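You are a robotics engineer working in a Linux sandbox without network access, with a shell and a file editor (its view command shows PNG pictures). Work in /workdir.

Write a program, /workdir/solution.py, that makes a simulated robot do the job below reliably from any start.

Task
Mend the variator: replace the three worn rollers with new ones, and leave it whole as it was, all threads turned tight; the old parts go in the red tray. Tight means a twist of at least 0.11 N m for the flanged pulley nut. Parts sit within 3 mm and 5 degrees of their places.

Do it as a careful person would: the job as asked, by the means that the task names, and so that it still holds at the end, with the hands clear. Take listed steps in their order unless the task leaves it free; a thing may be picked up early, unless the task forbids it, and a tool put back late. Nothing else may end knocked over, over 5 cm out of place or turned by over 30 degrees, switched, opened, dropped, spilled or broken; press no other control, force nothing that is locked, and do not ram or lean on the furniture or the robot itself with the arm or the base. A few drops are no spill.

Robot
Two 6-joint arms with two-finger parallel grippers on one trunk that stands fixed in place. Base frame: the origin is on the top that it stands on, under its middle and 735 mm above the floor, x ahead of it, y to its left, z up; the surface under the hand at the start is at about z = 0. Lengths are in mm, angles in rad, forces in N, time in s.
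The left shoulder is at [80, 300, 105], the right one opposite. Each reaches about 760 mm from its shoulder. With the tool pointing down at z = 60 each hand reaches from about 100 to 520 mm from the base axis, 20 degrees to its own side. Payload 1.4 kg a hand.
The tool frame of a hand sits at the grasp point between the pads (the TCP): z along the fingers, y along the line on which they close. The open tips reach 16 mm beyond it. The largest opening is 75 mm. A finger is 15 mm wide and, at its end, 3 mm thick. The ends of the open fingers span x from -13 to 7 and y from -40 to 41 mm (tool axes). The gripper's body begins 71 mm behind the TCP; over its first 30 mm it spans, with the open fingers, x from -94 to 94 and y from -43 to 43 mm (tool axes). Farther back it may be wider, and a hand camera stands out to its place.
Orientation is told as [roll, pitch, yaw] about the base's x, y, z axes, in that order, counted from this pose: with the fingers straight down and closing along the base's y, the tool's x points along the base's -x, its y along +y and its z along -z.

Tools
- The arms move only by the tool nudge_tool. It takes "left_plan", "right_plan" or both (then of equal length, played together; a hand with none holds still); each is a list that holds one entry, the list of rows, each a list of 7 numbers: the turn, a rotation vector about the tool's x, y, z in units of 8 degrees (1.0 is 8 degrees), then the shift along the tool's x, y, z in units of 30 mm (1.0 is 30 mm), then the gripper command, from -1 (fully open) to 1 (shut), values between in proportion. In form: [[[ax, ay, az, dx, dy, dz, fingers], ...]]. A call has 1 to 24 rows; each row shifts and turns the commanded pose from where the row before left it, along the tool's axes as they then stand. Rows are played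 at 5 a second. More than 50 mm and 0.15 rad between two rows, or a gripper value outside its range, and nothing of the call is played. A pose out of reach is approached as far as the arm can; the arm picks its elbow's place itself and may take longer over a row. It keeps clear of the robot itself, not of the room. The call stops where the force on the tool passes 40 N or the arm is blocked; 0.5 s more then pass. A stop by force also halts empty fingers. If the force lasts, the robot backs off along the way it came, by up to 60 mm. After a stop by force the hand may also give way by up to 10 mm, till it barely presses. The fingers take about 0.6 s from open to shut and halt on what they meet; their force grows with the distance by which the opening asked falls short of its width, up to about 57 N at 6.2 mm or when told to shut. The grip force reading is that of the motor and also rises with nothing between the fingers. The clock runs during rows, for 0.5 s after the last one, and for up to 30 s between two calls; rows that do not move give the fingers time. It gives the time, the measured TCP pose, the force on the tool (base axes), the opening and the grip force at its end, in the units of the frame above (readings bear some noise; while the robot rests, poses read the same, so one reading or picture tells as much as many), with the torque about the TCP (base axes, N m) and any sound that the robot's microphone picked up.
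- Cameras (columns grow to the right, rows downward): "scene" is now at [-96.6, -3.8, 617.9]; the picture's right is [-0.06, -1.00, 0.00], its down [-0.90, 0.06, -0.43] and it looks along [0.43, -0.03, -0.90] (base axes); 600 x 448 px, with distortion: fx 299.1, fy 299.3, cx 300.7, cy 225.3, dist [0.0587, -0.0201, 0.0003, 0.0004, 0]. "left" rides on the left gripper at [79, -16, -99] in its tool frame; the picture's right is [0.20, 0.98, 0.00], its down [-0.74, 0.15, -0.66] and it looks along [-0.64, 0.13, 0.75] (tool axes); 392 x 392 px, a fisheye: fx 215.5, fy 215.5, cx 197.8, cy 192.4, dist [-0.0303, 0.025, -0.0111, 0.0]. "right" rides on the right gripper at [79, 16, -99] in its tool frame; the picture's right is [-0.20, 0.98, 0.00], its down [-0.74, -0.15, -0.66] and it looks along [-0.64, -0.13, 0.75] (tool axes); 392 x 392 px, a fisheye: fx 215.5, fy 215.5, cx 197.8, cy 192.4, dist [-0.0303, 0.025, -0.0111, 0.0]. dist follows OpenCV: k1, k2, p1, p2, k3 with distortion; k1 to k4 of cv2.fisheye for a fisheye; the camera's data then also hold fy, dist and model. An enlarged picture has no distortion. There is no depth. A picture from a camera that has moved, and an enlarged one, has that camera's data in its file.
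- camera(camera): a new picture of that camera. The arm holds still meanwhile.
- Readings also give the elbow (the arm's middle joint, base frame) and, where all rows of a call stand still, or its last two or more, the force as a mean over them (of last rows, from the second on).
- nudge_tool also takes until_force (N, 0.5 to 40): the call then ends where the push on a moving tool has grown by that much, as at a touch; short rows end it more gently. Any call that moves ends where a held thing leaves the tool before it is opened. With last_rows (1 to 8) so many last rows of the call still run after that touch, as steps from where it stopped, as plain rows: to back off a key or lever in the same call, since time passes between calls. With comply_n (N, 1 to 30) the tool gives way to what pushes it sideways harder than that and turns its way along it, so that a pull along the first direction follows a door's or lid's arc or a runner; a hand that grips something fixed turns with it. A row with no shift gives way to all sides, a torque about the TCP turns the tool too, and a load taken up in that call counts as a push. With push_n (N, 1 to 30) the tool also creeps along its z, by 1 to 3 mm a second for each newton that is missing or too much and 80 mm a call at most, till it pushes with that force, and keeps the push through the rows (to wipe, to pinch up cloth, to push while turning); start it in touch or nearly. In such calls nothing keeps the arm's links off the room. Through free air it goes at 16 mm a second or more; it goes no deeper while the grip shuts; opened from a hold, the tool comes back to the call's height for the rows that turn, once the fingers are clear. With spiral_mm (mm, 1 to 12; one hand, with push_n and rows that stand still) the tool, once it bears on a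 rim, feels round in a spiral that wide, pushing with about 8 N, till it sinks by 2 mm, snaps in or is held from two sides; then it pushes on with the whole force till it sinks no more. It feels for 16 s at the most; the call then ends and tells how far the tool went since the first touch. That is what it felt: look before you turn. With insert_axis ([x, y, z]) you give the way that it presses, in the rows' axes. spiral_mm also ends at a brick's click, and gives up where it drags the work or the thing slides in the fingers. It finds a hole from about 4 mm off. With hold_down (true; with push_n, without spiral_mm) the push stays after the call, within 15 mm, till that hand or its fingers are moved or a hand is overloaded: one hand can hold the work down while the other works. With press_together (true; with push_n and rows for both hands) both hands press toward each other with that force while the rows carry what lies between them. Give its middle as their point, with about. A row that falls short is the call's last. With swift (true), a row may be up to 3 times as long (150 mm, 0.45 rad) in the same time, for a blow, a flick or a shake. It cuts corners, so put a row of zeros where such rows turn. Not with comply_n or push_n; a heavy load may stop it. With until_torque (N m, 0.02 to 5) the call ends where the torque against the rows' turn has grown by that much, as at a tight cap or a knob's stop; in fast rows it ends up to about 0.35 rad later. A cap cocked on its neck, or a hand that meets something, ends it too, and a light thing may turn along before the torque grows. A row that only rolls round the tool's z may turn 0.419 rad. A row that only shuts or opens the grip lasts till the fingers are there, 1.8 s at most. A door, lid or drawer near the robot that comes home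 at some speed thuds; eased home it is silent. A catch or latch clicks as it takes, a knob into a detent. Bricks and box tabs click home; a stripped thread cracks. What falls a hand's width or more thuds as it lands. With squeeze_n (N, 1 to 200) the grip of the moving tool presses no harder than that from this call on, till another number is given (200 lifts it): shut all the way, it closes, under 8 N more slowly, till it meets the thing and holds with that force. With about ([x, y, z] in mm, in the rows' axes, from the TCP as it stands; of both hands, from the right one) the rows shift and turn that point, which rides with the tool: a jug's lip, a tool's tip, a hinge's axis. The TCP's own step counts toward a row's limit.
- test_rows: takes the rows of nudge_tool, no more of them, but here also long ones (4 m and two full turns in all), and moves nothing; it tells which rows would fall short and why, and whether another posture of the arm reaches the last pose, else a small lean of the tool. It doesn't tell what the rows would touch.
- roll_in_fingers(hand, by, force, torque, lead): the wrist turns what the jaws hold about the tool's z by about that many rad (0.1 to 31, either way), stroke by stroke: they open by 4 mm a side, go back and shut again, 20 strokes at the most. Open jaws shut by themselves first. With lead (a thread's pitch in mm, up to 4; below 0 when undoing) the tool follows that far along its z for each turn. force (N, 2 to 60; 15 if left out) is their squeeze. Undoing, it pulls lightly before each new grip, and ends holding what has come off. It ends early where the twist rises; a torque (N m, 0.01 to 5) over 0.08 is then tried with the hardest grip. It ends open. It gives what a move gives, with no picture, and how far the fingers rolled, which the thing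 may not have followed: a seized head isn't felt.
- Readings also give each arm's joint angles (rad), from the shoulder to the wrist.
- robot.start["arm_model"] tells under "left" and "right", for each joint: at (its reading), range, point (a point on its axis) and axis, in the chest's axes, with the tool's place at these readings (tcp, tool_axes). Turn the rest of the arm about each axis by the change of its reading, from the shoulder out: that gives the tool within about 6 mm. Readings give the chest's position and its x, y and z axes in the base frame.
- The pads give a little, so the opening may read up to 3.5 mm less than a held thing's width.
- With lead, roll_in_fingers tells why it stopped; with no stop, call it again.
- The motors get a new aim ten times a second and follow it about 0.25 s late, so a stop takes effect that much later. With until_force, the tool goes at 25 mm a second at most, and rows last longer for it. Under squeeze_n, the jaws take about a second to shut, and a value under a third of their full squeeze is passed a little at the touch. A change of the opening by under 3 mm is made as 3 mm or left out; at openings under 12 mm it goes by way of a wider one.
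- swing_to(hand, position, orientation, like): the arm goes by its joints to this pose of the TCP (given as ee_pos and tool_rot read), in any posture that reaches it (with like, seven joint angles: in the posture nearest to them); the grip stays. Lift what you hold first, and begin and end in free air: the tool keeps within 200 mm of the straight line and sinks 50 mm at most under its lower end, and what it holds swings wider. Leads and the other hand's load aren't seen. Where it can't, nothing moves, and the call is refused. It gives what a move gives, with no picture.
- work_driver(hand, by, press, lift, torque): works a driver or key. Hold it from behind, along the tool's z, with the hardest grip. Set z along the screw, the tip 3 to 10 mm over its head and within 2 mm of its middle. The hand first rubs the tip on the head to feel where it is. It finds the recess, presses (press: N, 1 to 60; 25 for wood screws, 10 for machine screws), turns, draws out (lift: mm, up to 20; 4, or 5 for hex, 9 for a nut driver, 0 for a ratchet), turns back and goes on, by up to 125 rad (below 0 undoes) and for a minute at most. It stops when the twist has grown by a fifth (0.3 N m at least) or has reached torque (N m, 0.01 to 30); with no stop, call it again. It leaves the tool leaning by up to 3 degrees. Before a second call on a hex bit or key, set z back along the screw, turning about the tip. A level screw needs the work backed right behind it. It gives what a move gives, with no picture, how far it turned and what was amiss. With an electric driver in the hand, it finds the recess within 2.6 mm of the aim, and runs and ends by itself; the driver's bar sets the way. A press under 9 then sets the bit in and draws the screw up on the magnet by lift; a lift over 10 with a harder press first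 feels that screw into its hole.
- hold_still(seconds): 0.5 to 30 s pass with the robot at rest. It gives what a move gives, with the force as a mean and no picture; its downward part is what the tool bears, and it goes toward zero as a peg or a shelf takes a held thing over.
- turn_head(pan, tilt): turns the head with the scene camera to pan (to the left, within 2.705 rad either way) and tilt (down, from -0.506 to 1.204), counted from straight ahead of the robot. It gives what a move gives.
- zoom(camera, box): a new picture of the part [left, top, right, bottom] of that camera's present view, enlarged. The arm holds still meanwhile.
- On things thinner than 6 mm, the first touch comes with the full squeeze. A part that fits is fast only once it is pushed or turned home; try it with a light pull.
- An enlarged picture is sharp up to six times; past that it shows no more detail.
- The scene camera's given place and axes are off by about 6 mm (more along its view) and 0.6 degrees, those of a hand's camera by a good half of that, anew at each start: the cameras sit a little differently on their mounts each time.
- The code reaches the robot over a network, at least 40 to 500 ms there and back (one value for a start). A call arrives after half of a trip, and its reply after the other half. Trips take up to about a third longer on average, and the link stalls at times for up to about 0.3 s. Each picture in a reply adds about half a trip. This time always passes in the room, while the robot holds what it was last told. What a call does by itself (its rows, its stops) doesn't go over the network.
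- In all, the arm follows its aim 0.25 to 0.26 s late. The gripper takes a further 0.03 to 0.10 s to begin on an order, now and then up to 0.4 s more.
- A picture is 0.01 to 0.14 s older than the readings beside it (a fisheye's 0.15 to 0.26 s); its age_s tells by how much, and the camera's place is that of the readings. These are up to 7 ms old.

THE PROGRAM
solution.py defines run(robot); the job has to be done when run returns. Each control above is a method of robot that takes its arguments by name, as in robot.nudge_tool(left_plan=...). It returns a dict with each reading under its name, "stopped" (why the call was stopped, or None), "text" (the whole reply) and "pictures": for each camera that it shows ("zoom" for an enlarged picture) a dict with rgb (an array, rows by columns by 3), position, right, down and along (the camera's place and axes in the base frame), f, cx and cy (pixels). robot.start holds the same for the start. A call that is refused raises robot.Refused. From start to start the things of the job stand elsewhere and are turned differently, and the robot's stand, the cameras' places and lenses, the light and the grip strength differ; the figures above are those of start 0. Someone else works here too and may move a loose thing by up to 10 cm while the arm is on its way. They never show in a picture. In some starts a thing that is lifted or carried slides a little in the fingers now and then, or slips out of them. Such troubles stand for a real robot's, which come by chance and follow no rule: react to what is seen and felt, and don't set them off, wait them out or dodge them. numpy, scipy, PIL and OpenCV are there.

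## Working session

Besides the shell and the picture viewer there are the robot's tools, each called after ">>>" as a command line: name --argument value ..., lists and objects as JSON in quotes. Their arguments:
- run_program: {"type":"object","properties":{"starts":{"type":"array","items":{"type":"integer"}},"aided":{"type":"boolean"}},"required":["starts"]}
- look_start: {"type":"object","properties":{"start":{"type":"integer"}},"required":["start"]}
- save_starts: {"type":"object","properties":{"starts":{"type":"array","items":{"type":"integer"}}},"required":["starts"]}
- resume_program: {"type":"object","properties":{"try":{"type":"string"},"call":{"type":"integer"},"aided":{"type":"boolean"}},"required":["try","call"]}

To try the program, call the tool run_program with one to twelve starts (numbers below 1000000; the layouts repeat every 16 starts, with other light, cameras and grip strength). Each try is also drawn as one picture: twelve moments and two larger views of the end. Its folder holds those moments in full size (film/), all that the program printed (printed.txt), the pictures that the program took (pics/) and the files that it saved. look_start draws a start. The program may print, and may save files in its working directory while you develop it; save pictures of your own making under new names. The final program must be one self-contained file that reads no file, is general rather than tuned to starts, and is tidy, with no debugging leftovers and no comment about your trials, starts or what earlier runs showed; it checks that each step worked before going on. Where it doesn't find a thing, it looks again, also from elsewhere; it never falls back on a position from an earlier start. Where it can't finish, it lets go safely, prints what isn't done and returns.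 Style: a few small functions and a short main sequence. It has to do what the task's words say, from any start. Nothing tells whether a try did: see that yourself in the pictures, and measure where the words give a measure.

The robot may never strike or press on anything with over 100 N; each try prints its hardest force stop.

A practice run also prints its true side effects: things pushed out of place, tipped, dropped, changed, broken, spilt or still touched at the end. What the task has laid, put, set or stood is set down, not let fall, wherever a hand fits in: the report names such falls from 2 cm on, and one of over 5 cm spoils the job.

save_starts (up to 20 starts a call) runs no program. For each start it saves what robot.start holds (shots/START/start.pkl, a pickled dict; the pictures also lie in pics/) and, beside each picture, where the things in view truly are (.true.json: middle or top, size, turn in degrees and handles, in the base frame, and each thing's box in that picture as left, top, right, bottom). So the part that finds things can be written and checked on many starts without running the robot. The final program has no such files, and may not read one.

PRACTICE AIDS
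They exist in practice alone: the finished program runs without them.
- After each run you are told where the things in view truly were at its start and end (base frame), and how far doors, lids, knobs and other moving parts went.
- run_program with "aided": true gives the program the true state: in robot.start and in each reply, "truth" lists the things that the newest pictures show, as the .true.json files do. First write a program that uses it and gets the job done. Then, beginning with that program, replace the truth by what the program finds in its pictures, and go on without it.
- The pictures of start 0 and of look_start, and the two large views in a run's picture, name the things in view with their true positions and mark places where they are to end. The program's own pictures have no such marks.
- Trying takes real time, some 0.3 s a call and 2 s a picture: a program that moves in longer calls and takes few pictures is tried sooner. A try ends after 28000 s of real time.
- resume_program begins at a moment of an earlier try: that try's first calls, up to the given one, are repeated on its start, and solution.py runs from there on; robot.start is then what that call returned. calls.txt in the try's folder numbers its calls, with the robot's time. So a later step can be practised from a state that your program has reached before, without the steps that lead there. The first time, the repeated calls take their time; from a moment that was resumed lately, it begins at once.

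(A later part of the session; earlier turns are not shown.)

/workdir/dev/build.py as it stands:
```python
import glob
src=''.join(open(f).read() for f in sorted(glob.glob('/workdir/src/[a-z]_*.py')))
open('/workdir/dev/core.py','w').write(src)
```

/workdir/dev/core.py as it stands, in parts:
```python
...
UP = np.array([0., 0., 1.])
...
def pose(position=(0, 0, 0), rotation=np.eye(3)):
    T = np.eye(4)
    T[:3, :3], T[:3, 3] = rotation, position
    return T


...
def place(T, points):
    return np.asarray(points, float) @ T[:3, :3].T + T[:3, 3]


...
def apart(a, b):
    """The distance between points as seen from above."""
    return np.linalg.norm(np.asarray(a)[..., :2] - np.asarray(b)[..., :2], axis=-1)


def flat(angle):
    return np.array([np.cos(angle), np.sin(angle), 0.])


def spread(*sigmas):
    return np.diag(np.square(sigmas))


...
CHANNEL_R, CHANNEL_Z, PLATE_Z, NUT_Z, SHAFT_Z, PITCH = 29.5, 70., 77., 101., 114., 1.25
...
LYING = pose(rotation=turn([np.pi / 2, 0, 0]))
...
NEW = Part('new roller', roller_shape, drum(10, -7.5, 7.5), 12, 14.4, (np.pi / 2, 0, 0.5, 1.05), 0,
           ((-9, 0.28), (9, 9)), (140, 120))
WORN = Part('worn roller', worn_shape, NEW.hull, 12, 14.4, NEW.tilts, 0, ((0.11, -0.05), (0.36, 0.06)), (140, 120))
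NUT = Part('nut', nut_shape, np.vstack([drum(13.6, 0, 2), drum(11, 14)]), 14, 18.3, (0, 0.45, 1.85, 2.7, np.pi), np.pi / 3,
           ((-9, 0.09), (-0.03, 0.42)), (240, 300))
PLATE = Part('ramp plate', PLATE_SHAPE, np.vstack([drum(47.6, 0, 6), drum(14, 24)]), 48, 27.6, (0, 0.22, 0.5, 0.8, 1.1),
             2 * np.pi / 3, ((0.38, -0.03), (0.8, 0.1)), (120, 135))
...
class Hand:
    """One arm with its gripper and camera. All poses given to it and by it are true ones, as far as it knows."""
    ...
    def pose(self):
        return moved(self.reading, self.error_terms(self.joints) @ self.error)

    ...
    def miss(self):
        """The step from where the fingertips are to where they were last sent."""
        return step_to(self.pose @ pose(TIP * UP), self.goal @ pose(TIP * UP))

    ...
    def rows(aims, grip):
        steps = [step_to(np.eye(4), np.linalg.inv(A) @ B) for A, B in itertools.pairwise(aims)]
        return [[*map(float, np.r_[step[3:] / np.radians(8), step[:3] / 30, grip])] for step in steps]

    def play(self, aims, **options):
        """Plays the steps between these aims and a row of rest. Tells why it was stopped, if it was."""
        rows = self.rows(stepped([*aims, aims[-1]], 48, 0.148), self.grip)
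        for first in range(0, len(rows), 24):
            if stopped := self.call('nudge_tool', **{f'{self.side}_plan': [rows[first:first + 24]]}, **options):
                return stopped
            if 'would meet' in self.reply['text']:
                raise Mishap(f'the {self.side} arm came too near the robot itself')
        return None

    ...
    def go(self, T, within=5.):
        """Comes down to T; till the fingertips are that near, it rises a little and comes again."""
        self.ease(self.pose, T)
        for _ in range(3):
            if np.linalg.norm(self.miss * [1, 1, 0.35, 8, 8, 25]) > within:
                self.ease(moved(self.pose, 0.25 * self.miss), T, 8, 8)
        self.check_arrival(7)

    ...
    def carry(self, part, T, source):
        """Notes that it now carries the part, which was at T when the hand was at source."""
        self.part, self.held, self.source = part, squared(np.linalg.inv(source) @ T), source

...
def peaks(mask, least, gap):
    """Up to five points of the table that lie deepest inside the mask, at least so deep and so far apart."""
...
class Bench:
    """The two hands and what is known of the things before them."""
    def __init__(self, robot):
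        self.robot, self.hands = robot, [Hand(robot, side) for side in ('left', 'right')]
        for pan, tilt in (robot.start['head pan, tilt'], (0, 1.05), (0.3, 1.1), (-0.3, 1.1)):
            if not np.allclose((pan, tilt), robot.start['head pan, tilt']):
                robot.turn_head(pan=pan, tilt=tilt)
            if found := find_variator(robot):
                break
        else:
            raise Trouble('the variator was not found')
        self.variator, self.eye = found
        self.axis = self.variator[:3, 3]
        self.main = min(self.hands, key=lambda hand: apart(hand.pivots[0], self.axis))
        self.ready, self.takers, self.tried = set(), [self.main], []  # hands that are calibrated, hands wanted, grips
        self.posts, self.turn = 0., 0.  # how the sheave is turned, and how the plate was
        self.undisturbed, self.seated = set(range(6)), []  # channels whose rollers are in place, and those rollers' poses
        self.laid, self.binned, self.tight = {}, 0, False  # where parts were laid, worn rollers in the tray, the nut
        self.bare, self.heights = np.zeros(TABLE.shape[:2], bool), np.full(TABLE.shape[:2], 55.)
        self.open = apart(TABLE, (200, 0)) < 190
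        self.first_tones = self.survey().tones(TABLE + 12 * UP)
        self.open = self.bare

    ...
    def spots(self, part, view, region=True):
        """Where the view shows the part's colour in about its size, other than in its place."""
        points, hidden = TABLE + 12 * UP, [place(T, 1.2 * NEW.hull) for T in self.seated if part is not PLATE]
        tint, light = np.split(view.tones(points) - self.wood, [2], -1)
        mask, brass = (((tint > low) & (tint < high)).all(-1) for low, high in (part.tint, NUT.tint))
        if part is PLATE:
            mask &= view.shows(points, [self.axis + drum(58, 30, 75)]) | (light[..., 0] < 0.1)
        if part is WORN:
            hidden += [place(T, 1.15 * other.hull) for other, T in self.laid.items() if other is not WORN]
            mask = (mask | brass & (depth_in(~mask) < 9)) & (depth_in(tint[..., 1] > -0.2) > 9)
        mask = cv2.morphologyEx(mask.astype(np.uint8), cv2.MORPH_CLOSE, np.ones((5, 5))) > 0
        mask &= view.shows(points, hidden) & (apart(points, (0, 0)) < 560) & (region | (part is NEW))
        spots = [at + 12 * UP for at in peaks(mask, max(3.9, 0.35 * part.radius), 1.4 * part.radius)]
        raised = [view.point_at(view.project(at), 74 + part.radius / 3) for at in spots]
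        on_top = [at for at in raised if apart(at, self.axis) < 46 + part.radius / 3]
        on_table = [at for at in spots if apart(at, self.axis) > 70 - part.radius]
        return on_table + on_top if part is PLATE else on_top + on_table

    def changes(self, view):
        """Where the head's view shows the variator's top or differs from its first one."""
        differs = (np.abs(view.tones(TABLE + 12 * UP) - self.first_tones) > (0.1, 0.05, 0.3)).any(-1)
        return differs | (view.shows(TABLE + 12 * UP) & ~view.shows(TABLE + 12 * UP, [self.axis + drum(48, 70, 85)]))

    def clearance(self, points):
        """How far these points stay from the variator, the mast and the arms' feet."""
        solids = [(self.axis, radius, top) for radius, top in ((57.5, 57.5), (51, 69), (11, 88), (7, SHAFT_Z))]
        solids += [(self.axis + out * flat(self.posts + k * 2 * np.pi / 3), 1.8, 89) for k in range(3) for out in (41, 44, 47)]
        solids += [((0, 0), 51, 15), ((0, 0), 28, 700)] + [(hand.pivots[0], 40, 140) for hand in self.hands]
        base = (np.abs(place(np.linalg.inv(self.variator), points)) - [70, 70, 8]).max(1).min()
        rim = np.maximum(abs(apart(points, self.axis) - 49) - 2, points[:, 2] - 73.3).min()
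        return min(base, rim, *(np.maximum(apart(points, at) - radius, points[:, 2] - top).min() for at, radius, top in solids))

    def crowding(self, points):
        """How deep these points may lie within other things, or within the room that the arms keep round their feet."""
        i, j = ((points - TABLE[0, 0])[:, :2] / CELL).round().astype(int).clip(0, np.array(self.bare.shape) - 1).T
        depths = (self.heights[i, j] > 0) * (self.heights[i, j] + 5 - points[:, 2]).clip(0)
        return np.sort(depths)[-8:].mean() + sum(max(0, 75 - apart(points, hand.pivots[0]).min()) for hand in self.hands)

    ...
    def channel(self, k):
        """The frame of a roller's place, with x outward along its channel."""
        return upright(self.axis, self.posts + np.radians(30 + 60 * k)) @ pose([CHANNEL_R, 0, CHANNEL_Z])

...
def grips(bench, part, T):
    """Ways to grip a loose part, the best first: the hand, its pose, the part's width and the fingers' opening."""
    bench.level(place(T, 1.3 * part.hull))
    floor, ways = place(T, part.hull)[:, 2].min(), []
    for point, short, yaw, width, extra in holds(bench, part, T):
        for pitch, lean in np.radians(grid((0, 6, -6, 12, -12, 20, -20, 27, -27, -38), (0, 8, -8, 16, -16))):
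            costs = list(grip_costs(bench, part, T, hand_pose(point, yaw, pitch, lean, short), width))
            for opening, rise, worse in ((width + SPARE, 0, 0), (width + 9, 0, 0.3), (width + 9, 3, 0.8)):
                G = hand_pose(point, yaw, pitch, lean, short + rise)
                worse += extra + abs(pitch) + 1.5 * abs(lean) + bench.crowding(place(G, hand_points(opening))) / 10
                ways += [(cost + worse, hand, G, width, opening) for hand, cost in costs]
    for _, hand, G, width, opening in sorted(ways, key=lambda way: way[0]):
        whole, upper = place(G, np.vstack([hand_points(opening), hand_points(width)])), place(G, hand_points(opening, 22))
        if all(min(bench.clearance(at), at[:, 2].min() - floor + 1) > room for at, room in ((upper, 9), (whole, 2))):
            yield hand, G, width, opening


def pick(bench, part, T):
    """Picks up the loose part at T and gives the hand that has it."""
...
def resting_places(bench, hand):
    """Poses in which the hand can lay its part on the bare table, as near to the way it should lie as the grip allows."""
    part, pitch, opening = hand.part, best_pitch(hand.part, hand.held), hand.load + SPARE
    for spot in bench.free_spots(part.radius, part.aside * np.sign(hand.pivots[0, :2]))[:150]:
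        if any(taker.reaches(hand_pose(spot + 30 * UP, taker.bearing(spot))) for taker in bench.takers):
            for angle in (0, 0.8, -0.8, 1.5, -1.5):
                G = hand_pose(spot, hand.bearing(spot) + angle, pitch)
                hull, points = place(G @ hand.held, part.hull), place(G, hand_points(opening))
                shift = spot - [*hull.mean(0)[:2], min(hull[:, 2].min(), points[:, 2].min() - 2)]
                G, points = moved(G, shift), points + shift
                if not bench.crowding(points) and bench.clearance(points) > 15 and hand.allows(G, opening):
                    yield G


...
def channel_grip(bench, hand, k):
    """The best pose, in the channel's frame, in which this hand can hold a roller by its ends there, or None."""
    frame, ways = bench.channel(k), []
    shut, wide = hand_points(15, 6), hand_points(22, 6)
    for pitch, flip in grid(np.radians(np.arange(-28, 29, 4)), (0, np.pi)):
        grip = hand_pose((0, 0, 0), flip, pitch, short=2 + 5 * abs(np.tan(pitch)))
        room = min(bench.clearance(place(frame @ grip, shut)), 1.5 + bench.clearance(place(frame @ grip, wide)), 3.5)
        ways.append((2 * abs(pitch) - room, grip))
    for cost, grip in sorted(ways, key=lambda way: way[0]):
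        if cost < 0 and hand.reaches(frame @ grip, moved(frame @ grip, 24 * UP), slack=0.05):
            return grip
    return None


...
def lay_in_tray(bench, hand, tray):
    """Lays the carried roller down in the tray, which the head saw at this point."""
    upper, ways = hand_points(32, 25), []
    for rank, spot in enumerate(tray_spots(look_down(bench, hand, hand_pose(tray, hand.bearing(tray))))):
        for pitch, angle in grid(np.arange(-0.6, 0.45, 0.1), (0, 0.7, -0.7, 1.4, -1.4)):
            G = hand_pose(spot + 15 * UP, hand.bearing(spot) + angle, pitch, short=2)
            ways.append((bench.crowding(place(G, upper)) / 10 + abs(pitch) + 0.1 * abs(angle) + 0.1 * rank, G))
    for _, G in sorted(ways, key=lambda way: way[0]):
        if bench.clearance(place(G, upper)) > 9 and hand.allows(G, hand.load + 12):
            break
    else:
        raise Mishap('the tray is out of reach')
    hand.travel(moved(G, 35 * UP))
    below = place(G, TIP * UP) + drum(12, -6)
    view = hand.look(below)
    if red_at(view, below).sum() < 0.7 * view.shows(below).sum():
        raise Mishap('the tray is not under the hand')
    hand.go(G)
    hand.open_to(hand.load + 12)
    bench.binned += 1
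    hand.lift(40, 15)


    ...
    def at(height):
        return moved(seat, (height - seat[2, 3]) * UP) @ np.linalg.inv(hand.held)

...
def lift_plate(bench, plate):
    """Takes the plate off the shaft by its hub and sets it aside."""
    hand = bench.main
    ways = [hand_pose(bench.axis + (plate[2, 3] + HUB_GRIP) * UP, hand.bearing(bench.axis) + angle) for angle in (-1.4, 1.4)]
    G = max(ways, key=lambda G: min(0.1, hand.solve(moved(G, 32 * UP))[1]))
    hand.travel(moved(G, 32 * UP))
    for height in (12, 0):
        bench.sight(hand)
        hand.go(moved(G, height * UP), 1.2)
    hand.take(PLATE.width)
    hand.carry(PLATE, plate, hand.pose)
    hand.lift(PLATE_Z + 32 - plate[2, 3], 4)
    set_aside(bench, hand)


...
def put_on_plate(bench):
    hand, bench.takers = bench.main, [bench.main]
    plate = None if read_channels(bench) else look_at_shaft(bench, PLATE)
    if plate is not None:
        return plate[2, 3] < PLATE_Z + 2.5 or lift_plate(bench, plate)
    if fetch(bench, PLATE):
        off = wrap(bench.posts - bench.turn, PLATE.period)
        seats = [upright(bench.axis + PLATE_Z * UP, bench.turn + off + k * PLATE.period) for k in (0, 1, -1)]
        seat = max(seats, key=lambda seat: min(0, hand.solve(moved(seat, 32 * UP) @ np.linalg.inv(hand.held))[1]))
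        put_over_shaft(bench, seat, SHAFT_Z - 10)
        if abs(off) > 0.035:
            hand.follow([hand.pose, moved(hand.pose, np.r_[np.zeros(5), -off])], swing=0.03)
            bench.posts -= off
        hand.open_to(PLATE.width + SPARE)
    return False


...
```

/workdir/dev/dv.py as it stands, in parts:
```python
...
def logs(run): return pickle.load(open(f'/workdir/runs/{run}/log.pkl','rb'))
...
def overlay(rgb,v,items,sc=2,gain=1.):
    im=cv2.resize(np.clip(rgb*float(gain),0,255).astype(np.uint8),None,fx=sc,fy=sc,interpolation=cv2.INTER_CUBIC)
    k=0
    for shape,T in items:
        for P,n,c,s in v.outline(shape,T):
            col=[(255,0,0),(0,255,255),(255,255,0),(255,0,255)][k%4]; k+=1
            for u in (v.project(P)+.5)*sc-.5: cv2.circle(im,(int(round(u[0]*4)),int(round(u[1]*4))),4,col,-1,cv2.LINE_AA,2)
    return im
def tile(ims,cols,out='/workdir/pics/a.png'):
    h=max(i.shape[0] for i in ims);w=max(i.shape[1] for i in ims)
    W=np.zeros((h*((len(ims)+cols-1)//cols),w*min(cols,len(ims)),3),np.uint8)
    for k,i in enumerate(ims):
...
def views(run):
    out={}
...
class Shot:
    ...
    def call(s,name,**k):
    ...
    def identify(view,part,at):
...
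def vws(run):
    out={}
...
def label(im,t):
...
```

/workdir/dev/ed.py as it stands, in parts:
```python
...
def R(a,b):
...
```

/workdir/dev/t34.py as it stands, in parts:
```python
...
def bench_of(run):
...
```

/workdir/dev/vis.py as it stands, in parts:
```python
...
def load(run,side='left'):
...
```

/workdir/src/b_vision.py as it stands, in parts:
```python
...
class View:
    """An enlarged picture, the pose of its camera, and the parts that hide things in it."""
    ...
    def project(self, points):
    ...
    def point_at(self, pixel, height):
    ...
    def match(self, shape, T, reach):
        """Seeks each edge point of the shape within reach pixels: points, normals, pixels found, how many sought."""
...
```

```bash
cd /workdir
cat > dev/t46.py <<'E'
from dv import *
import re,sys,glob
N={'nut':'flanged pulley nut','ramp plate':'dark ramp plate','worn roller':'worn roller','new roller':'green roller'}
for run in sorted(sum([glob.glob('/workdir/runs/'+p+'*') for p in sys.argv[1:]],[])):
    run=run.split('/')[-1]; L=logs(run); txt=open(f'/workdir/runs/{run}/dbg.txt').read()
    ax=np.array([t['centre'] for t in L[0][2]['truth'] if t['name']=='finned sheave'][0])
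    for m in re.finditer(r'(?:DROP (.*?) \[(.*?)\]\n(?:.*\n){0,6}?)?!!! \w+ Mishap\(.the (.*?) slipped.*\n> free_hands #(\d+)',txt):
        c=int(m[4]); at=np.array(m[2].split(),float) if m[2] else None
        if 'roller' in m[3]: continue
        t=next((t for i in range(c+1,len(L)) if L[i][0] in('zoom','camera') for t in L[i][2].get('truth',[]) if t['name']==N[m[3]] and 'centre' in t),None)
        print(run[4:],c,m[3],'natural' if at is None else f'r{apart(at,ax):.0f} z{at[2]:.0f}','->',None if t is None else (t['centre'],f"r{apart(t['centre'],ax):.0f}",'tilt',t.get('tilt')))
E
cd dev; python3 t46.py 028 023 027_start35 025_start28 022_start11 | head -70
```

```text
start11 351 ramp plate natural -> ([107.0, -112.0, 12.0], 'r192', 'tilt', 0)
start13 108 nut r112 z133 -> ([192.0, 108.0, 7.0], 'r114', 'tilt', 0)
start13 143 ramp plate r63 z127 -> ([131.0, 110.0, 12.0], 'r165', 'tilt', 180)
start18 139 ramp plate r13 z120 -> ([229.0, -68.0, 55.0], 'r66', 'tilt', 59)
start19 110 nut r3 z134 -> ([253.0, 67.0, 89.0], 'r43', 'tilt', 162)
start20 104 nut r281 z130 -> ([256.0, -299.0, 7.0], 'r280', 'tilt', 0)
start20 136 ramp plate r5 z125 -> ([265.0, -30.0, 112.0], 'r14', 'tilt', 32)
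start22 140 ramp plate r127 z128 -> ([167.0, -81.0, 21.0], 'r124', 'tilt', 12)
start24 104 nut r62 z132 -> ([188.0, -281.0, 7.0], 'r183', 'tilt', 0)
start28 110 nut natural -> ([152.0, 132.0, 7.0], 'r125', 'tilt', 0)
start35 177 ramp plate natural -> ([136.0, -74.0, 12.0], 'r174', 'tilt', 0)
start41 112 nut r187 z129 -> ([313.0, 199.0, 7.0], 'r191', 'tilt', 0)
start41 147 ramp plate r26 z121 -> ([192.0, 83.0, 57.0], 'r62', 'tilt', 63)
start42 109 nut r142 z135 -> ([189.0, 130.0, 7.0], 'r132', 'tilt', 0)
start42 145 ramp plate r35 z126 -> ([195.0, 55.0, 45.0], 'r84', 'tilt', 56)
start42 302 ramp plate r126 z126 -> ([142.0, 109.0, 22.0], 'r155', 'tilt', 13)
start42 325 ramp plate r9 z128 -> ([275.0, 29.0, 96.0], 'r1', 'tilt', 9)
start42 448 nut r22 z133 -> ([255.0, 51.0, 93.0], 'r29', 'tilt', 18)
start43 107 nut r29 z134 -> ([305.0, -154.0, 7.0], 'r137', 'tilt', 0)
start43 139 ramp plate r32 z119 -> None
start44 110 nut r141 z133 -> ([307.0, 111.0, 12.0], 'r115', 'tilt', 28)
start44 145 ramp plate r67 z121 -> ([73.0, -139.0, 12.0], 'r227', 'tilt', 180)
start45 106 nut r52 z132 -> ([222.0, 86.0, 21.0], 'r77', 'tilt', 107)
start45 138 ramp plate natural -> ([274.0, 30.0, 89.0], 'r1', 'tilt', 0)
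start45 160 ramp plate r155 z127 -> ([142.0, 108.0, 12.0], 'r154', 'tilt', 0)
start45 191 ramp plate r143 z126 -> ([152.0, -45.0, 12.0], 'r144', 'tilt', 0)
start45 212 ramp plate r99 z130 -> ([201.0, -33.0, 39.0], 'r97', 'tilt', 39)
start45 316 nut r78 z127 -> ([268.0, 125.0, 7.0], 'r95', 'tilt', 0)
start45 348 nut r115 z130 -> ([233.0, 128.0, 7.0], 'r107', 'tilt', 0)
start46 108 nut r77 z132 -> ([231.0, -155.0, 7.0], 'r85', 'tilt', 0)
start46 139 ramp plate r56 z123 -> ([62.0, -97.0, 12.0], 'r165', 'tilt', 180)
start47 106 nut r112 z133 -> ([196.0, 115.0, 7.0], 'r116', 'tilt', 0)
start47 142 ramp plate r115 z122 -> ([177.0, -34.0, 17.0], 'r117', 'tilt', 7)
start47 199 ramp plate r39 z126 -> ([194.0, 42.0, 45.0], 'r82', 'tilt', 59)
start47 303 ramp plate r100 z125 -> ([174.0, 5.0, 27.0], 'r104', 'tilt', 22)
start47 384 nut r7 z121 -> ([275.0, 30.0, 116.0], 'r0', 'tilt', 0)
start56 104 nut r61 z132 -> ([346.0, -208.0, 11.0], 'r113', 'tilt', 107)
start56 135 ramp plate r149 z125 -> ([140.0, -76.0, 20.0], 'r142', 'tilt', 10)
start56 193 ramp plate r127 z125 -> ([193.0, -10.0, 19.0], 'r137', 'tilt', 10)
start56 214 ramp plate r4 z123 -> ([274.0, -120.0, 89.0], 'r1', 'tilt', 0)
start56 249 nut r67 z143 -> ([127.0, -263.0, 7.0], 'r206', 'tilt', 0)
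```

```bash
cd /workdir && f(){ grep -v "^      #\|    go \|sight #" runs/$1/dbg.txt; }; f 028_start41 | sed -n '/DROP ramp/,$p' | cut -c1-140 | head -36; echo; f 028_start42 | tac | sed '/DROP nut/q' | tac | cut -c1-140 | head -40
```

```text
DROP ramp plate [201.  41. 121.]
!!! take_off_plate Mishap('the ramp plate slipped out of the left hand') 
> free_hands #147
> take_off_plate #151
> read_channels #151
  = {'new': [0, 2, 4], 'worn': [1, 3, 5], 'none': []} posts -59.6 wood [-0.47 -0.03  4.5 ]
> clear_away ramp plate #152
> seek ramp plate #152
    spots ramp plate #153 [[212, 64, 12], [173, 57, 90]]
> inspect ramp plate #153
> look_down #153
    spots ramp plate #156 [[187, 59, 90]]
    identify ramp plate #156 at [212.  64.  12.] None
> inspect ramp plate #156
> look_down #156
    spots ramp plate #159 [[178, 57, 90]]
    identify ramp plate #159 at [178.  57.  90.] None
    identify ramp plate #159 at [173.  57.  90.] None
    spots ramp plate #161 [[212, 64, 12], [173, 57, 90]]
> inspect ramp plate #161
> look_down #161
    spots ramp plate #164 [[186, 58, 90]]
    identify ramp plate #164 at [212.  64.  12.] None
> inspect ramp plate #164
> look_down #164
    spots ramp plate #167 [[180, 59, 90]]
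    identify ramp plate #167 at [180.  59.  90.] None
    identify ramp plate #167 at [173.  57.  90.] None
> look_down #175
    spots ramp plate #177 []
> look_down #177
    spots ramp plate #179 []
> look_down #179
    spots ramp plate #181 []
> look_down #182
    spots ramp plate #184 []

DROP nut [265.  50. 133.]
!!! screw_on_nut Mishap('the nut slipped out of the left hand') 
> free_hands #448
> screw_on_nut #451
> look_at_shaft nut #451
> on_shaft nut #454
    spot nut #456 met 0.14 None
> start_nut #456
> fetch nut #456
> seek nut #456
    spots nut #459 []
    spots nut #460 []
> look_down #460
    spots nut #462 []
> look_down #462
    spots nut #464 []
> look_down #464
    spots nut #466 []
> look_down #467
    spots nut #469 []
> look_down #469
    spots nut #471 []
> look_down #471
    spots nut #473 []
!!! screw_on_nut Mishap('the nut was not found') 
> free_hands #473
> screw_on_nut #475
> look_at_shaft nut #475
> on_shaft nut #478
    spot nut #480 met 0.14 None
> start_nut #480
> fetch nut #480
> seek nut #480
    spots nut #483 []
    spots nut #484 []
> look_down #484
    spots nut #486 []
> look_down #486
    spots nut #488 []
> look_down #488
```

```bash
cd /workdir/dev && cat > t47.py <<'E'
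from dv import *
import sys
ims=[]
for a in sys.argv[2:]:
    run,ks=a.split(':'); V=vws(run)
    for k in ks.split(','):
        v=V[min(j for j in V if j>=int(k))]; im=v.rgb
        if im.shape[1]==600: im=cv2.resize(im,(525,392))[:,66:458] if v.f>900 else cv2.resize(im,(392,293))
        ims.append(label(im.copy(),f'{run[-2:]}:{v.call}'))
    del V
tile(ims,int(sys.argv[1]))
E
python3 t47.py 4 028_start41:152,156,159 028_start42:456,459 028_start44:153,156 028_start56:255
```

```text
Traceback (most recent call last):
  File "/workdir/dev/t47.py", line 9, in <module>
    ims.append(label(im.copy(),f'{run[-2:]}:{v.call}'))
                                             ^^^^^^
AttributeError: 'View' object has no attribute 'call'
```

View /workdir/pics/a.png

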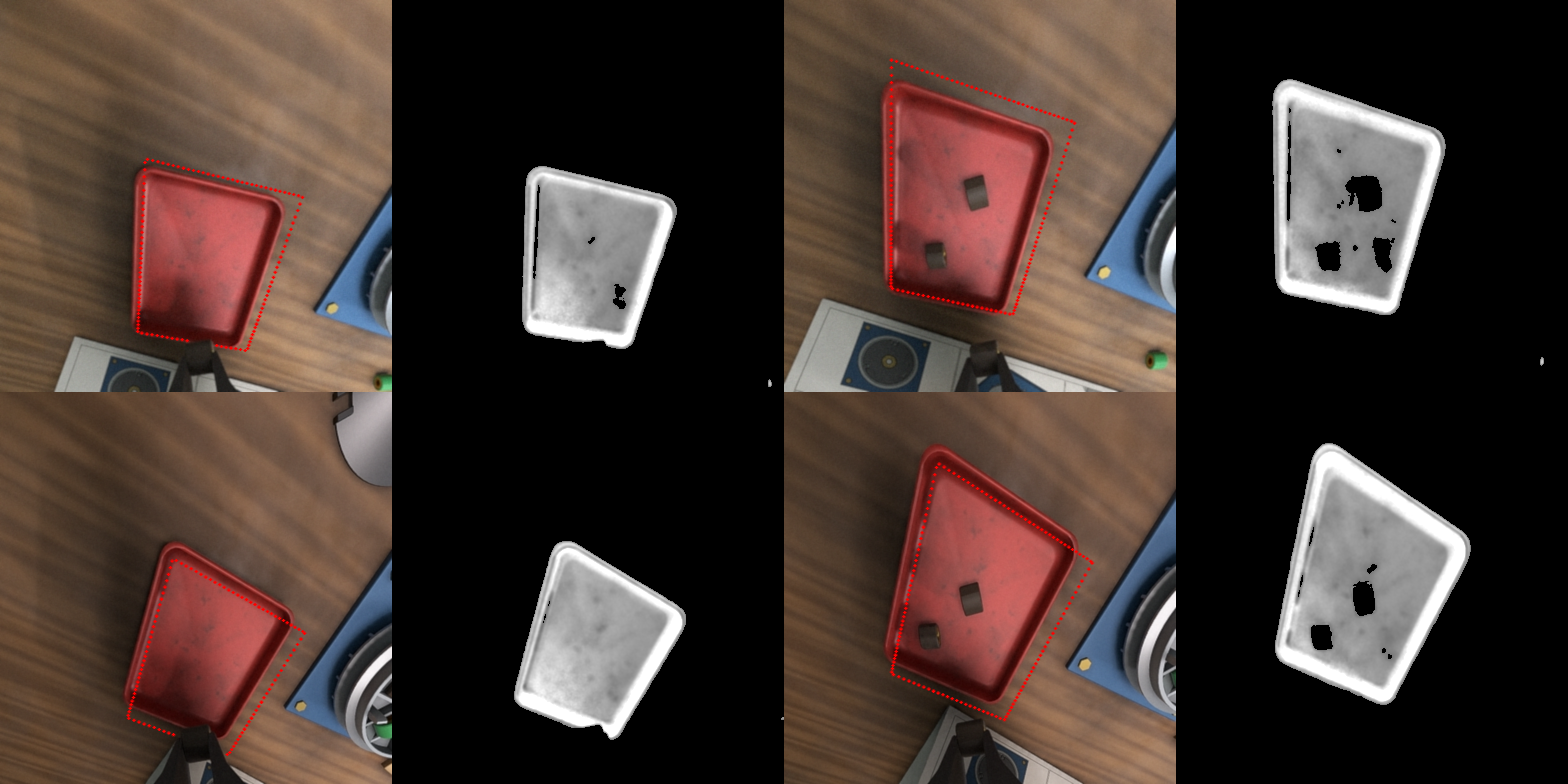

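```bash
cd /workdir/dev && cat >> dv.py <<'E'
class vws(dict):
    "views of a run by call number, built when asked for"
    def __init__(s,run): super().__init__((v.call,v) for v in pickle.load(open(f'/workdir/runs/{run}/views.pkl','rb')))
    def __getitem__(s,k):
        v=dict.__getitem__(s,k); w=View(dict(rgb=v.rgb,f=v.f,cx=v.middle[0],cy=v.middle[1]),v.camera,v.covers); w.rgb=v.rgb; w.call=k; return w
    def raw(s,k): return dict.__getitem__(s,k)
    def items(s): return ((k,s[k]) for k in s)
    def next(s,k): return s[min(j for j in s if j>=k)]
E
rm -f ../pics/a.png; python3 t47.py 4 028_start41:152,156,159 028_start42:456,459 028_start44:153,156 028_start56:255
```

```text
(no output)
```

View /workdir/pics/a.png

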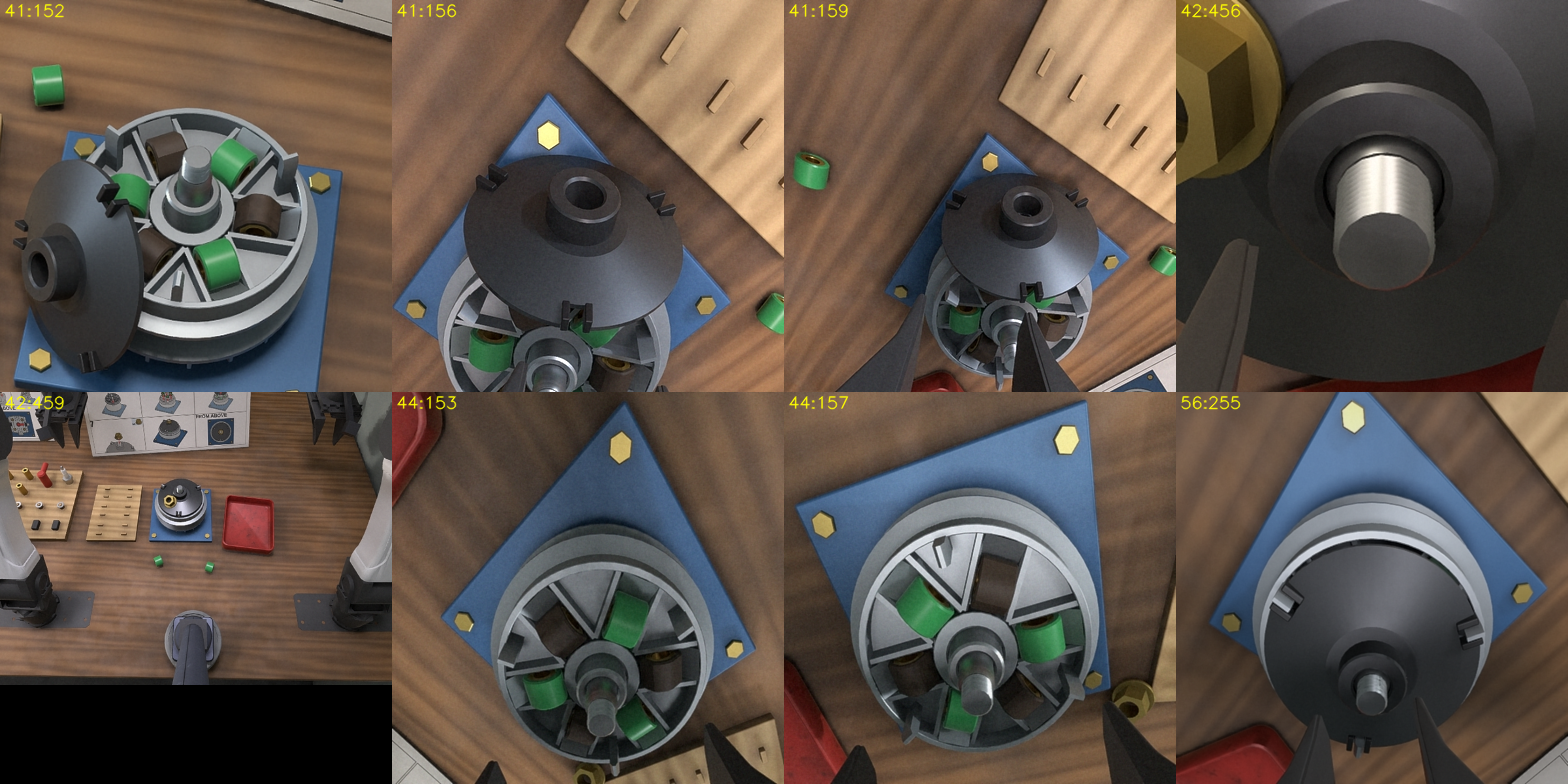

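```bash
cd /workdir && f(){ grep -v "^      #\|    go \|sight #" runs/$1/dbg.txt; }; f 028_start44 | sed -n '/DROP ramp/,$p' | grep "spot\|identify" | cut -c1-140 | head -7; f 028_start43 | sed -n '/DROP ramp/,$p' | grep "spot\|identify" | cut -c1-140 | head -5;  tac runs/028_start56/dbg.txt | sed '/DROP nut/q' | tac | grep -B7 -A1 "^!!!" | grep -v "allows False" | cut -c1-170 | sed -n '8,48p'; grep -c "allows False" runs/028_start56/dbg.txt
```

```text
    spots ramp plate #150 [[76, -160, 12]]
    spots ramp plate #160 [[48, -110, 12], [68, -216, 12]]
    identify ramp plate #160 at [  68. -216.   12.] None
    identify ramp plate #160 at [  48. -110.   12.] -> [  67.4 -134.    22. ] z [-0.03 -0.07  1.  ]
    spot ramp plate #166 met 0.41 None
    spots ramp plate #171 [[76, -160, 12]]
    spots ramp plate #174 [[48, -110, 12], [66, -214, 12]]
    spots ramp plate #144 [[212, -74, 12]]
    spots ramp plate #147 [[266, -40, 12], [198, -46, 12]]
    identify ramp plate #147 at [198. -46.  12.] None
    identify ramp plate #147 at [266. -40.  12.] None
    identify ramp plate #147 at [212. -74.  12.] -> [179.6 -72.5  20.9] z [-0.03 -0.04  1.  ]
      #289 t599 l tip[395.5 295.2  98.8] rpy[-0.3  1.  -0.1] F[0. 0. 1.] Tz-0.04 w75.0  3  
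    allows True r [ 129. -270.   12.] [-16.  27.  -8.] open 27.3
      #292 t601 r tip[ 397.2 -297.3  104.1] rpy[ 0.5  1.9 -0.2] F[1. 0. 2.] Tz0.0 w27.0  1  
      #293 t605 r tip[ 132.  -267.7   84.3] rpy[-12.7  22.1  -6.2] F[2. 2. 2.] Tz0.01 w27.0  15  
!!! screw_on_nut Mishap('the right arm came too near the robot itself') 
> free_hands #293
--
!!! screw_on_nut Mishap('the nut is out of reach') 
> free_hands #328
--
!!! screw_on_nut Mishap('the nut is out of reach') 
> free_hands #362
--
    go  (2,) miss [-0.94  0.97  0.33  0.4   0.08 -0.67]
    spot nut #404 met 0.54 at [ 122.8 -269.7    2. ] z [ 0.03 -0.1  -0.99] yaw 87.0 shift [ 0.3 -0.3 -1.   3.7  2.8 -0.5]
      #405 t724 r tip[ 124.6 -268.9   17.7] rpy[-16.3  27.  -57. ] F[-1. -2. 19.] Tz-0.14 w34.6  8  
      #406 t726 r tip[ 123.5 -267.7   16.7] rpy[-15.8  28.1 -57.4] F[-1. -1. 27.] Tz-0.21 w34.2  9  
      #407 t729 r tip[ 123.6 -267.6   16.6] rpy[-15.9  28.2 -57.5] F[-0. -1. 39.] Tz-0.2 w33.9  9  
      #408 t730 r tip[ 120.8 -264.2   23.4] rpy[-15.4  29.  -57.5] F[ 1. -1.  8.] Tz0.0 w34.7 stopped in row 4 (right hand): the force on the tool passed its limit at 46 
   !! go the right arm was stopped (stopped in row 4 (right hand): the force on the tool passed its limit at 46 N (the readings are from after the stop); the commanded po
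!!! screw_on_nut Mishap('the right arm was stopped (stopped in row 4 (right hand): the force on the tool passed its limit at 46 N (the readings are from after the stop); 
> free_hands #408
      #409 t732 r tip[ 124.  -265.1   22.2] rpy[-14.5  28.3 -57.3] F[ 3. -0.  1.] Tz0.0 w35.0  20  
!!! free_hands Mishap('the right arm came too near the robot itself') 
> free_hands #409
      #410 t733 r tip[ 124.6 -265.2   21.5] rpy[-14.4  28.1 -57.2] F[2. 1. 0.] Tz-0.04 w35.0  19  
!!! free_hands Mishap('the right arm came too near the robot itself') 
> free_hands #410
      #411 t734 r tip[ 124.6 -265.2   21.5] rpy[-14.4  28.1 -57.2] F[ 2. -0.  0.] Tz-0.05 w35.0  19  
!!! free_hands Mishap('the right arm came too near the robot itself') 
> free_hands #411
      #412 t735 r tip[ 124.5 -265.2   21.5] rpy[-14.4  28.1 -57.2] F[1. 0. 1.] Tz-0.01 w35.0  19  
!!! free_hands Mishap('the right arm came too near the robot itself') 
> free_hands #412
      #413 t736 r tip[ 124.5 -265.2   21.5] rpy[-14.4  28.1 -57.2] F[ 2. -0. -1.] Tz-0.05 w35.0  19  
!!! free_hands Mishap('the right arm came too near the robot itself') 
cpu 87.456767359
133
```

```bash
cd /workdir/dev && cat > mkset.py <<'E'
# collects hand views in which a loose part was sought, with the truth -> set.pkl
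from t34 import *
import re
N={'nut':'flanged pulley nut','ramp plate':'dark ramp plate','worn roller':'worn roller','new roller':'green roller'}
import os
S=pickle.load(open('set.pkl','rb')) if os.path.exists('set.pkl') else {}
for run in sorted(sum([glob.glob('/workdir/runs/'+p+'*') for p in sys.argv[1:]],[])):
    run=run.split('/')[-1]; L=logs(run); txt=open(f'/workdir/runs/{run}/dbg.txt').read(); V=vws(run); b=bench_of(run)
    tv=np.array([t['centre'] for t in L[0][2]['truth'] if t['name']=='finned sheave'][0]); off=(b.axis-tv)*[1,1,0]
    seen=collections.Counter(); items=[]; ch=None; wood=b.wood; posts=0; plated=True; head=None; ats=[]
    for line in txt.split('\n'):
        if m:=re.match(r'  = (\{.*\}|None) posts (\S+) wood \[(.*)\]',line):
            ch=eval(m[1]); posts=np.radians(float(m[2])); wood=np.array(m[3].split(),float); plated=ch is None
        if m:=re.match(r'    spots (.*?) #(\d+)',line):
            if V.raw(int(m[2])).rgb.shape[1]==600: head=int(m[2])
        if m:=re.match(r'    identify (.*?) #(\d+) at \[(.*?)\]',line):
            c=int(m[2]); at=np.array(m[3].split(),float)
            if items and items[-1]['call']==c: items[-1]['at']=at; continue
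            tr=[t for t in L[c][2]['truth'] if t['name']==N[m[1]] and 'centre' in t]
            t=min(tr,key=lambda t:np.linalg.norm(t['centre']+off-at),default=None)
            if t and np.linalg.norm(t['centre']+off-at)>70: t=None
            key=(m[1],tuple(np.round(at/15)) if t is None else tuple(t['centre'])); seen[key]+=1
            if seen[key]>2: continue
            items.append(dict(run=run,call=c,part=m[1],at=at,view=V.raw(c),head=head and V.raw(head),true=t and np.array(t['centre'])+off,tilt=t and t.get('tilt'),ch=ch,posts=posts,wood=wood,plated=plated))
    st={k:v for k,v in vars(b).items() if k in('variator','axis','eye','first_tones','bare','open','heights')}; st['first_tones']=st['first_tones'].astype(np.float16); st['heights']=st['heights'].astype(np.float16)
    S[run]=dict(bench=st,start={k:v for k,v in L[0][2].items() if k!='truth'},items=items); print(run,len(items),end='; ')
pickle.dump(S,open('set.pkl','wb'))
E
rm -f set.pkl; python3 mkset.py 028 023 025 2>&1 | tail -3 | cut -c1-600; ls -la set.pkl
```

```text
023_start13 9; 023_start14 2; 023_start16 12; 023_start18 1; 023_start19 18; 023_start20 1; 023_start22 7; 023_start24 9; 025_start13 7; 025_start14 7; 025_start16 10; 025_start19 9; 025_start27 7; 025_start28 8; 028_start41 3; 028_start42 12; 028_start43 8; 028_start44 6; 028_start45 9; 028_start46 3; 028_start47 9; 028_start56 8; 
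-rw-r--r-- 1 agent agent 218411323 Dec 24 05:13 set.pkl
```

```bash
cd /workdir && cat > /tmp/e1.py <<'E'
import sys; sys.path.insert(0,'/workdir/dev')
from ed import *
S("        spots = [at + 12 * UP for at in peaks(","    def changes(",'''        spots = [self.first_met(view, at + 12 * UP) for at in peaks(mask, max(3.9, 0.35 * part.radius), 1.4 * part.radius)]
        return sorted(spots, key=lambda at: -at[2])

    def first_met(self, view, at):
        """Where a thing lies that the view shows at this point above the table: there, or on the variator before it."""
        ray = np.array([view.point_at(view.project(at), height) for height in np.arange(124, 11, -2)])
        met = np.flatnonzero((self.clearance(ray) < 0) & (apart(ray, self.axis) < 60))
        return ray[max(0, met[0] - 4)] if met.size else at

''')
S("    def clearance(self, points):","    def crowding(",'''    def clearance(self, points):
        """How far each point stays from the variator, the mast and the arms' feet."""
        drums = [(57.5, 57.5), (51, 69), (11, 88), (7, SHAFT_Z)] + [(47.6, 80), (32, 85), (14, NUT_Z)] * self.plated
        solids = [(self.axis, radius, top) for radius, top in drums]
        solids += [(self.axis + out * flat(self.posts + k * 2 * np.pi / 3), 1.8, 89) for k in range(3) for out in (41, 44, 47)]
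        solids += [((0, 0), 51, 15), ((0, 0), 28, 700)] + [(hand.pivots[0], 40, 140) for hand in self.hands]
        base = (np.abs(place(np.linalg.inv(self.variator), points)) - [70, 70, 8]).max(1)
        rim = np.maximum(abs(apart(points, self.axis) - 49) - 2, points[:, 2] - 73.3)
        return np.min([base, rim, *(np.maximum(apart(points, at) - radius, points[:, 2] - top) for at, radius, top in solids)], 0)

''')
R("min(bench.clearance(at), at[:, 2].min() - floor + 1)","min(bench.clearance(at).min(), at[:, 2].min() - floor + 1)")
R("bench.clearance(points) > 15","bench.clearance(points).min() > 15")
R("room = min(bench.clearance(place(frame @ grip, shut)), 1.5 + bench.clearance(place(frame @ grip, wide)), 3.5)",
  "room = min(*bench.clearance(place(frame @ grip, shut)), *1.5 + bench.clearance(place(frame @ grip, wide)), 3.5)")
R("bench.clearance(place(G, upper)) > 9","bench.clearance(place(G, upper)).min() > 9")
R("self.posts, self.turn = 0., 0.  # how the sheave is turned, and how the plate was",
  "self.posts, self.turn, self.plated = 0., 0., True  # how the sheave is turned, how the plate was, whether it is on")
R("""    hand.carry(PLATE, plate, hand.pose)
""","""    hand.carry(PLATE, plate, hand.pose)
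    bench.plated = False
""")
R("""    if plate is not None:
        return plate[2, 3] < PLATE_Z + 2.5 or lift_plate(bench, plate)
""","""    if plate is not None:
        bench.plated = True
        return plate[2, 3] < PLATE_Z + 2.5 or lift_plate(bench, plate)
""")
R("""        for _ in range(3):
            if np.linalg.norm(self.miss * [1, 1, 0.35, 8, 8, 25]) > within:
""","""        for _ in range(3):
            if np.linalg.norm(self.miss * [1, 1, 0.35, 8, 8, 25]) > within and self.miss[2] > -7:
""")
R("""            if 'would meet' in self.reply['text']:
""","""            if 'would meet' in self.reply['text']:
                self.call('nudge_tool', **{f'{self.side}_plan': [self.rows([pose(), pose(-25 * UP)], self.grip)]})
""")
E
python3 /tmp/e1.py && python3 dev/build.py && cat > dev/t48.py <<'E'
# spots + identify on set.pkl against the truth
from dv import *
import sys,time,types,collections
def mk(v):
    w=View(dict(rgb=v.rgb,f=v.f,cx=v.middle[0],cy=v.middle[1]),v.camera,v.covers); w.rgb=v.rgb; return w
PN={p.name:p for p in (NEW,WORN,NUT,PLATE)}
def cases(parts,pick=lambda it:True):
    for run,d in pickle.load(open('/workdir/dev/set.pkl','rb')).items():
        for it in d['items']:
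            if it['part'] in parts and pick(it):
                b=Bench.__new__(Bench); vars(b).update(d['bench']); b.heights=b.heights.astype(float); rob=types.SimpleNamespace(start=d['start'])
                b.hands=[Hand(rob,s) for s in('left','right')]; b.main=min(b.hands,key=lambda hand: apart(hand.pivots[0], b.axis)); b.takers=b.hands; b.tried=[]; b.turn=0
                b.wood,b.posts,b.laid=it['wood'],it['posts'],{}; b.plated=it['plated'] and it['part']=='nut'
                b.seated=[b.channel(k)@LYING for k in it['ch']['new']+it['ch']['worn']] if it['ch'] and not b.plated else []
                yield b,it,PN[it['part']],mk(it['view'])
def middle(part,T): return place(T,[0,0,{PLATE:12,NUT:7}.get(part,0)])
def fit(b,it,part,v):
    at=it['at']; near=sorted([s for s in b.spots(part,v) if np.linalg.norm(s-at)<23+part.radius],key=lambda s:apart(s,at))
    return next((T for T in (core.identify(v,part,s) for s in [*near[:2],at]) if T is not None),None)
def test(parts,pick=lambda it:True,show=True):
    ims=[]; R=collections.Counter(); t0=time.time()
    for b,it,part,v in cases(parts,pick):
        T=fit(b,it,part,v)
        if T is not None:
            tilt=np.degrees(np.arccos(T[2,2].clip(-1,1))); met=v.fit(part.shape,T,spread(*[.1]*3,*[.003]*3),reaches=(2,))[2]
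        if it['true'] is None: k='none' if T is None else 'FALSE'
        elif T is None: k='MISS'
        else:
            d=middle(part,T)-it['true']; e=abs(tilt-it['tilt']) if part.period else 0
            k='ok' if np.linalg.norm(d)<7+part.radius/7 and e<9 else 'WRONG'
        R[part.name,k]+=1
        if k.isupper():
            print(k,it['run'],it['call'],part.name,None if it['true'] is None else (it['true'].round(),it['tilt']),*([] if T is None else [middle(part,T).round(),round(tilt),'met %.2f'%met]))
            ims.append(label(overlay(v.rgb,v,[] if T is None else [(part.shape,T)],1,1.3),f"{it['run'][-2:]}:{it['call']}"))
    print(dict(R),'%.0fs'%(time.time()-t0))
    if ims and show: tile(ims[:12],4)
if __name__=='__main__': test(sys.argv[1].split(','))
E
cd dev; python3 t48.py "ramp plate" | cut -c1-170 | head -30
```

```text
WRONG 023_start13 151 ramp plate (array([135., 113.,  12.]), 180) [134. 114.  33.] 2 met 0.67
WRONG 023_start13 374 ramp plate (array([135., 113.,  12.]), 180) [133. 112.  36.] 2 met 0.63
MISS 028_start41 156 ramp plate (array([189.,  82.,  57.]), 63)
MISS 028_start41 159 ramp plate (array([189.,  82.,  57.]), 63)
MISS 028_start42 153 ramp plate (array([198.,  60.,  45.]), 56)
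MISS 028_start42 158 ramp plate (array([198.,  60.,  45.]), 56)
FALSE 028_start43 147 ramp plate None [179. -73.  33.] 3 met 0.55
FALSE 028_start43 158 ramp plate None [179. -73.  32.] 3 met 0.52
FALSE 028_start43 244 ramp plate None [180. -73.  32.] 4 met 0.47
FALSE 028_start44 160 ramp plate None [  68. -134.   36.] 2 met 0.69
FALSE 028_start44 174 ramp plate None [  67. -134.   34.] 4 met 0.61
FALSE 028_start44 195 ramp plate None [  68. -133.   35.] 2 met 0.64
WRONG 028_start44 214 ramp plate (array([  69., -131.,   12.]), 180) [  69. -135.   34.] 6 met 0.59
WRONG 028_start44 228 ramp plate (array([  69., -131.,   12.]), 180) [  68. -134.   35.] 4 met 0.55
WRONG 028_start46 147 ramp plate (array([ 61., -92.,  12.]), 180) [ 60. -94.  34.] 5 met 0.58
WRONG 028_start46 163 ramp plate (array([ 61., -92.,  12.]), 180) [ 62. -93.  32.] 2 met 0.58
MISS 028_start47 312 ramp plate (array([172.,  -1.,  27.]), 22)
MISS 028_start47 317 ramp plate (array([172.,  -1.,  27.]), 22)
{('ramp plate', 'WRONG'): 6, ('ramp plate', 'ok'): 37, ('ramp plate', 'MISS'): 6, ('ramp plate', 'none'): 6, ('ramp plate', 'FALSE'): 6} 236s
```

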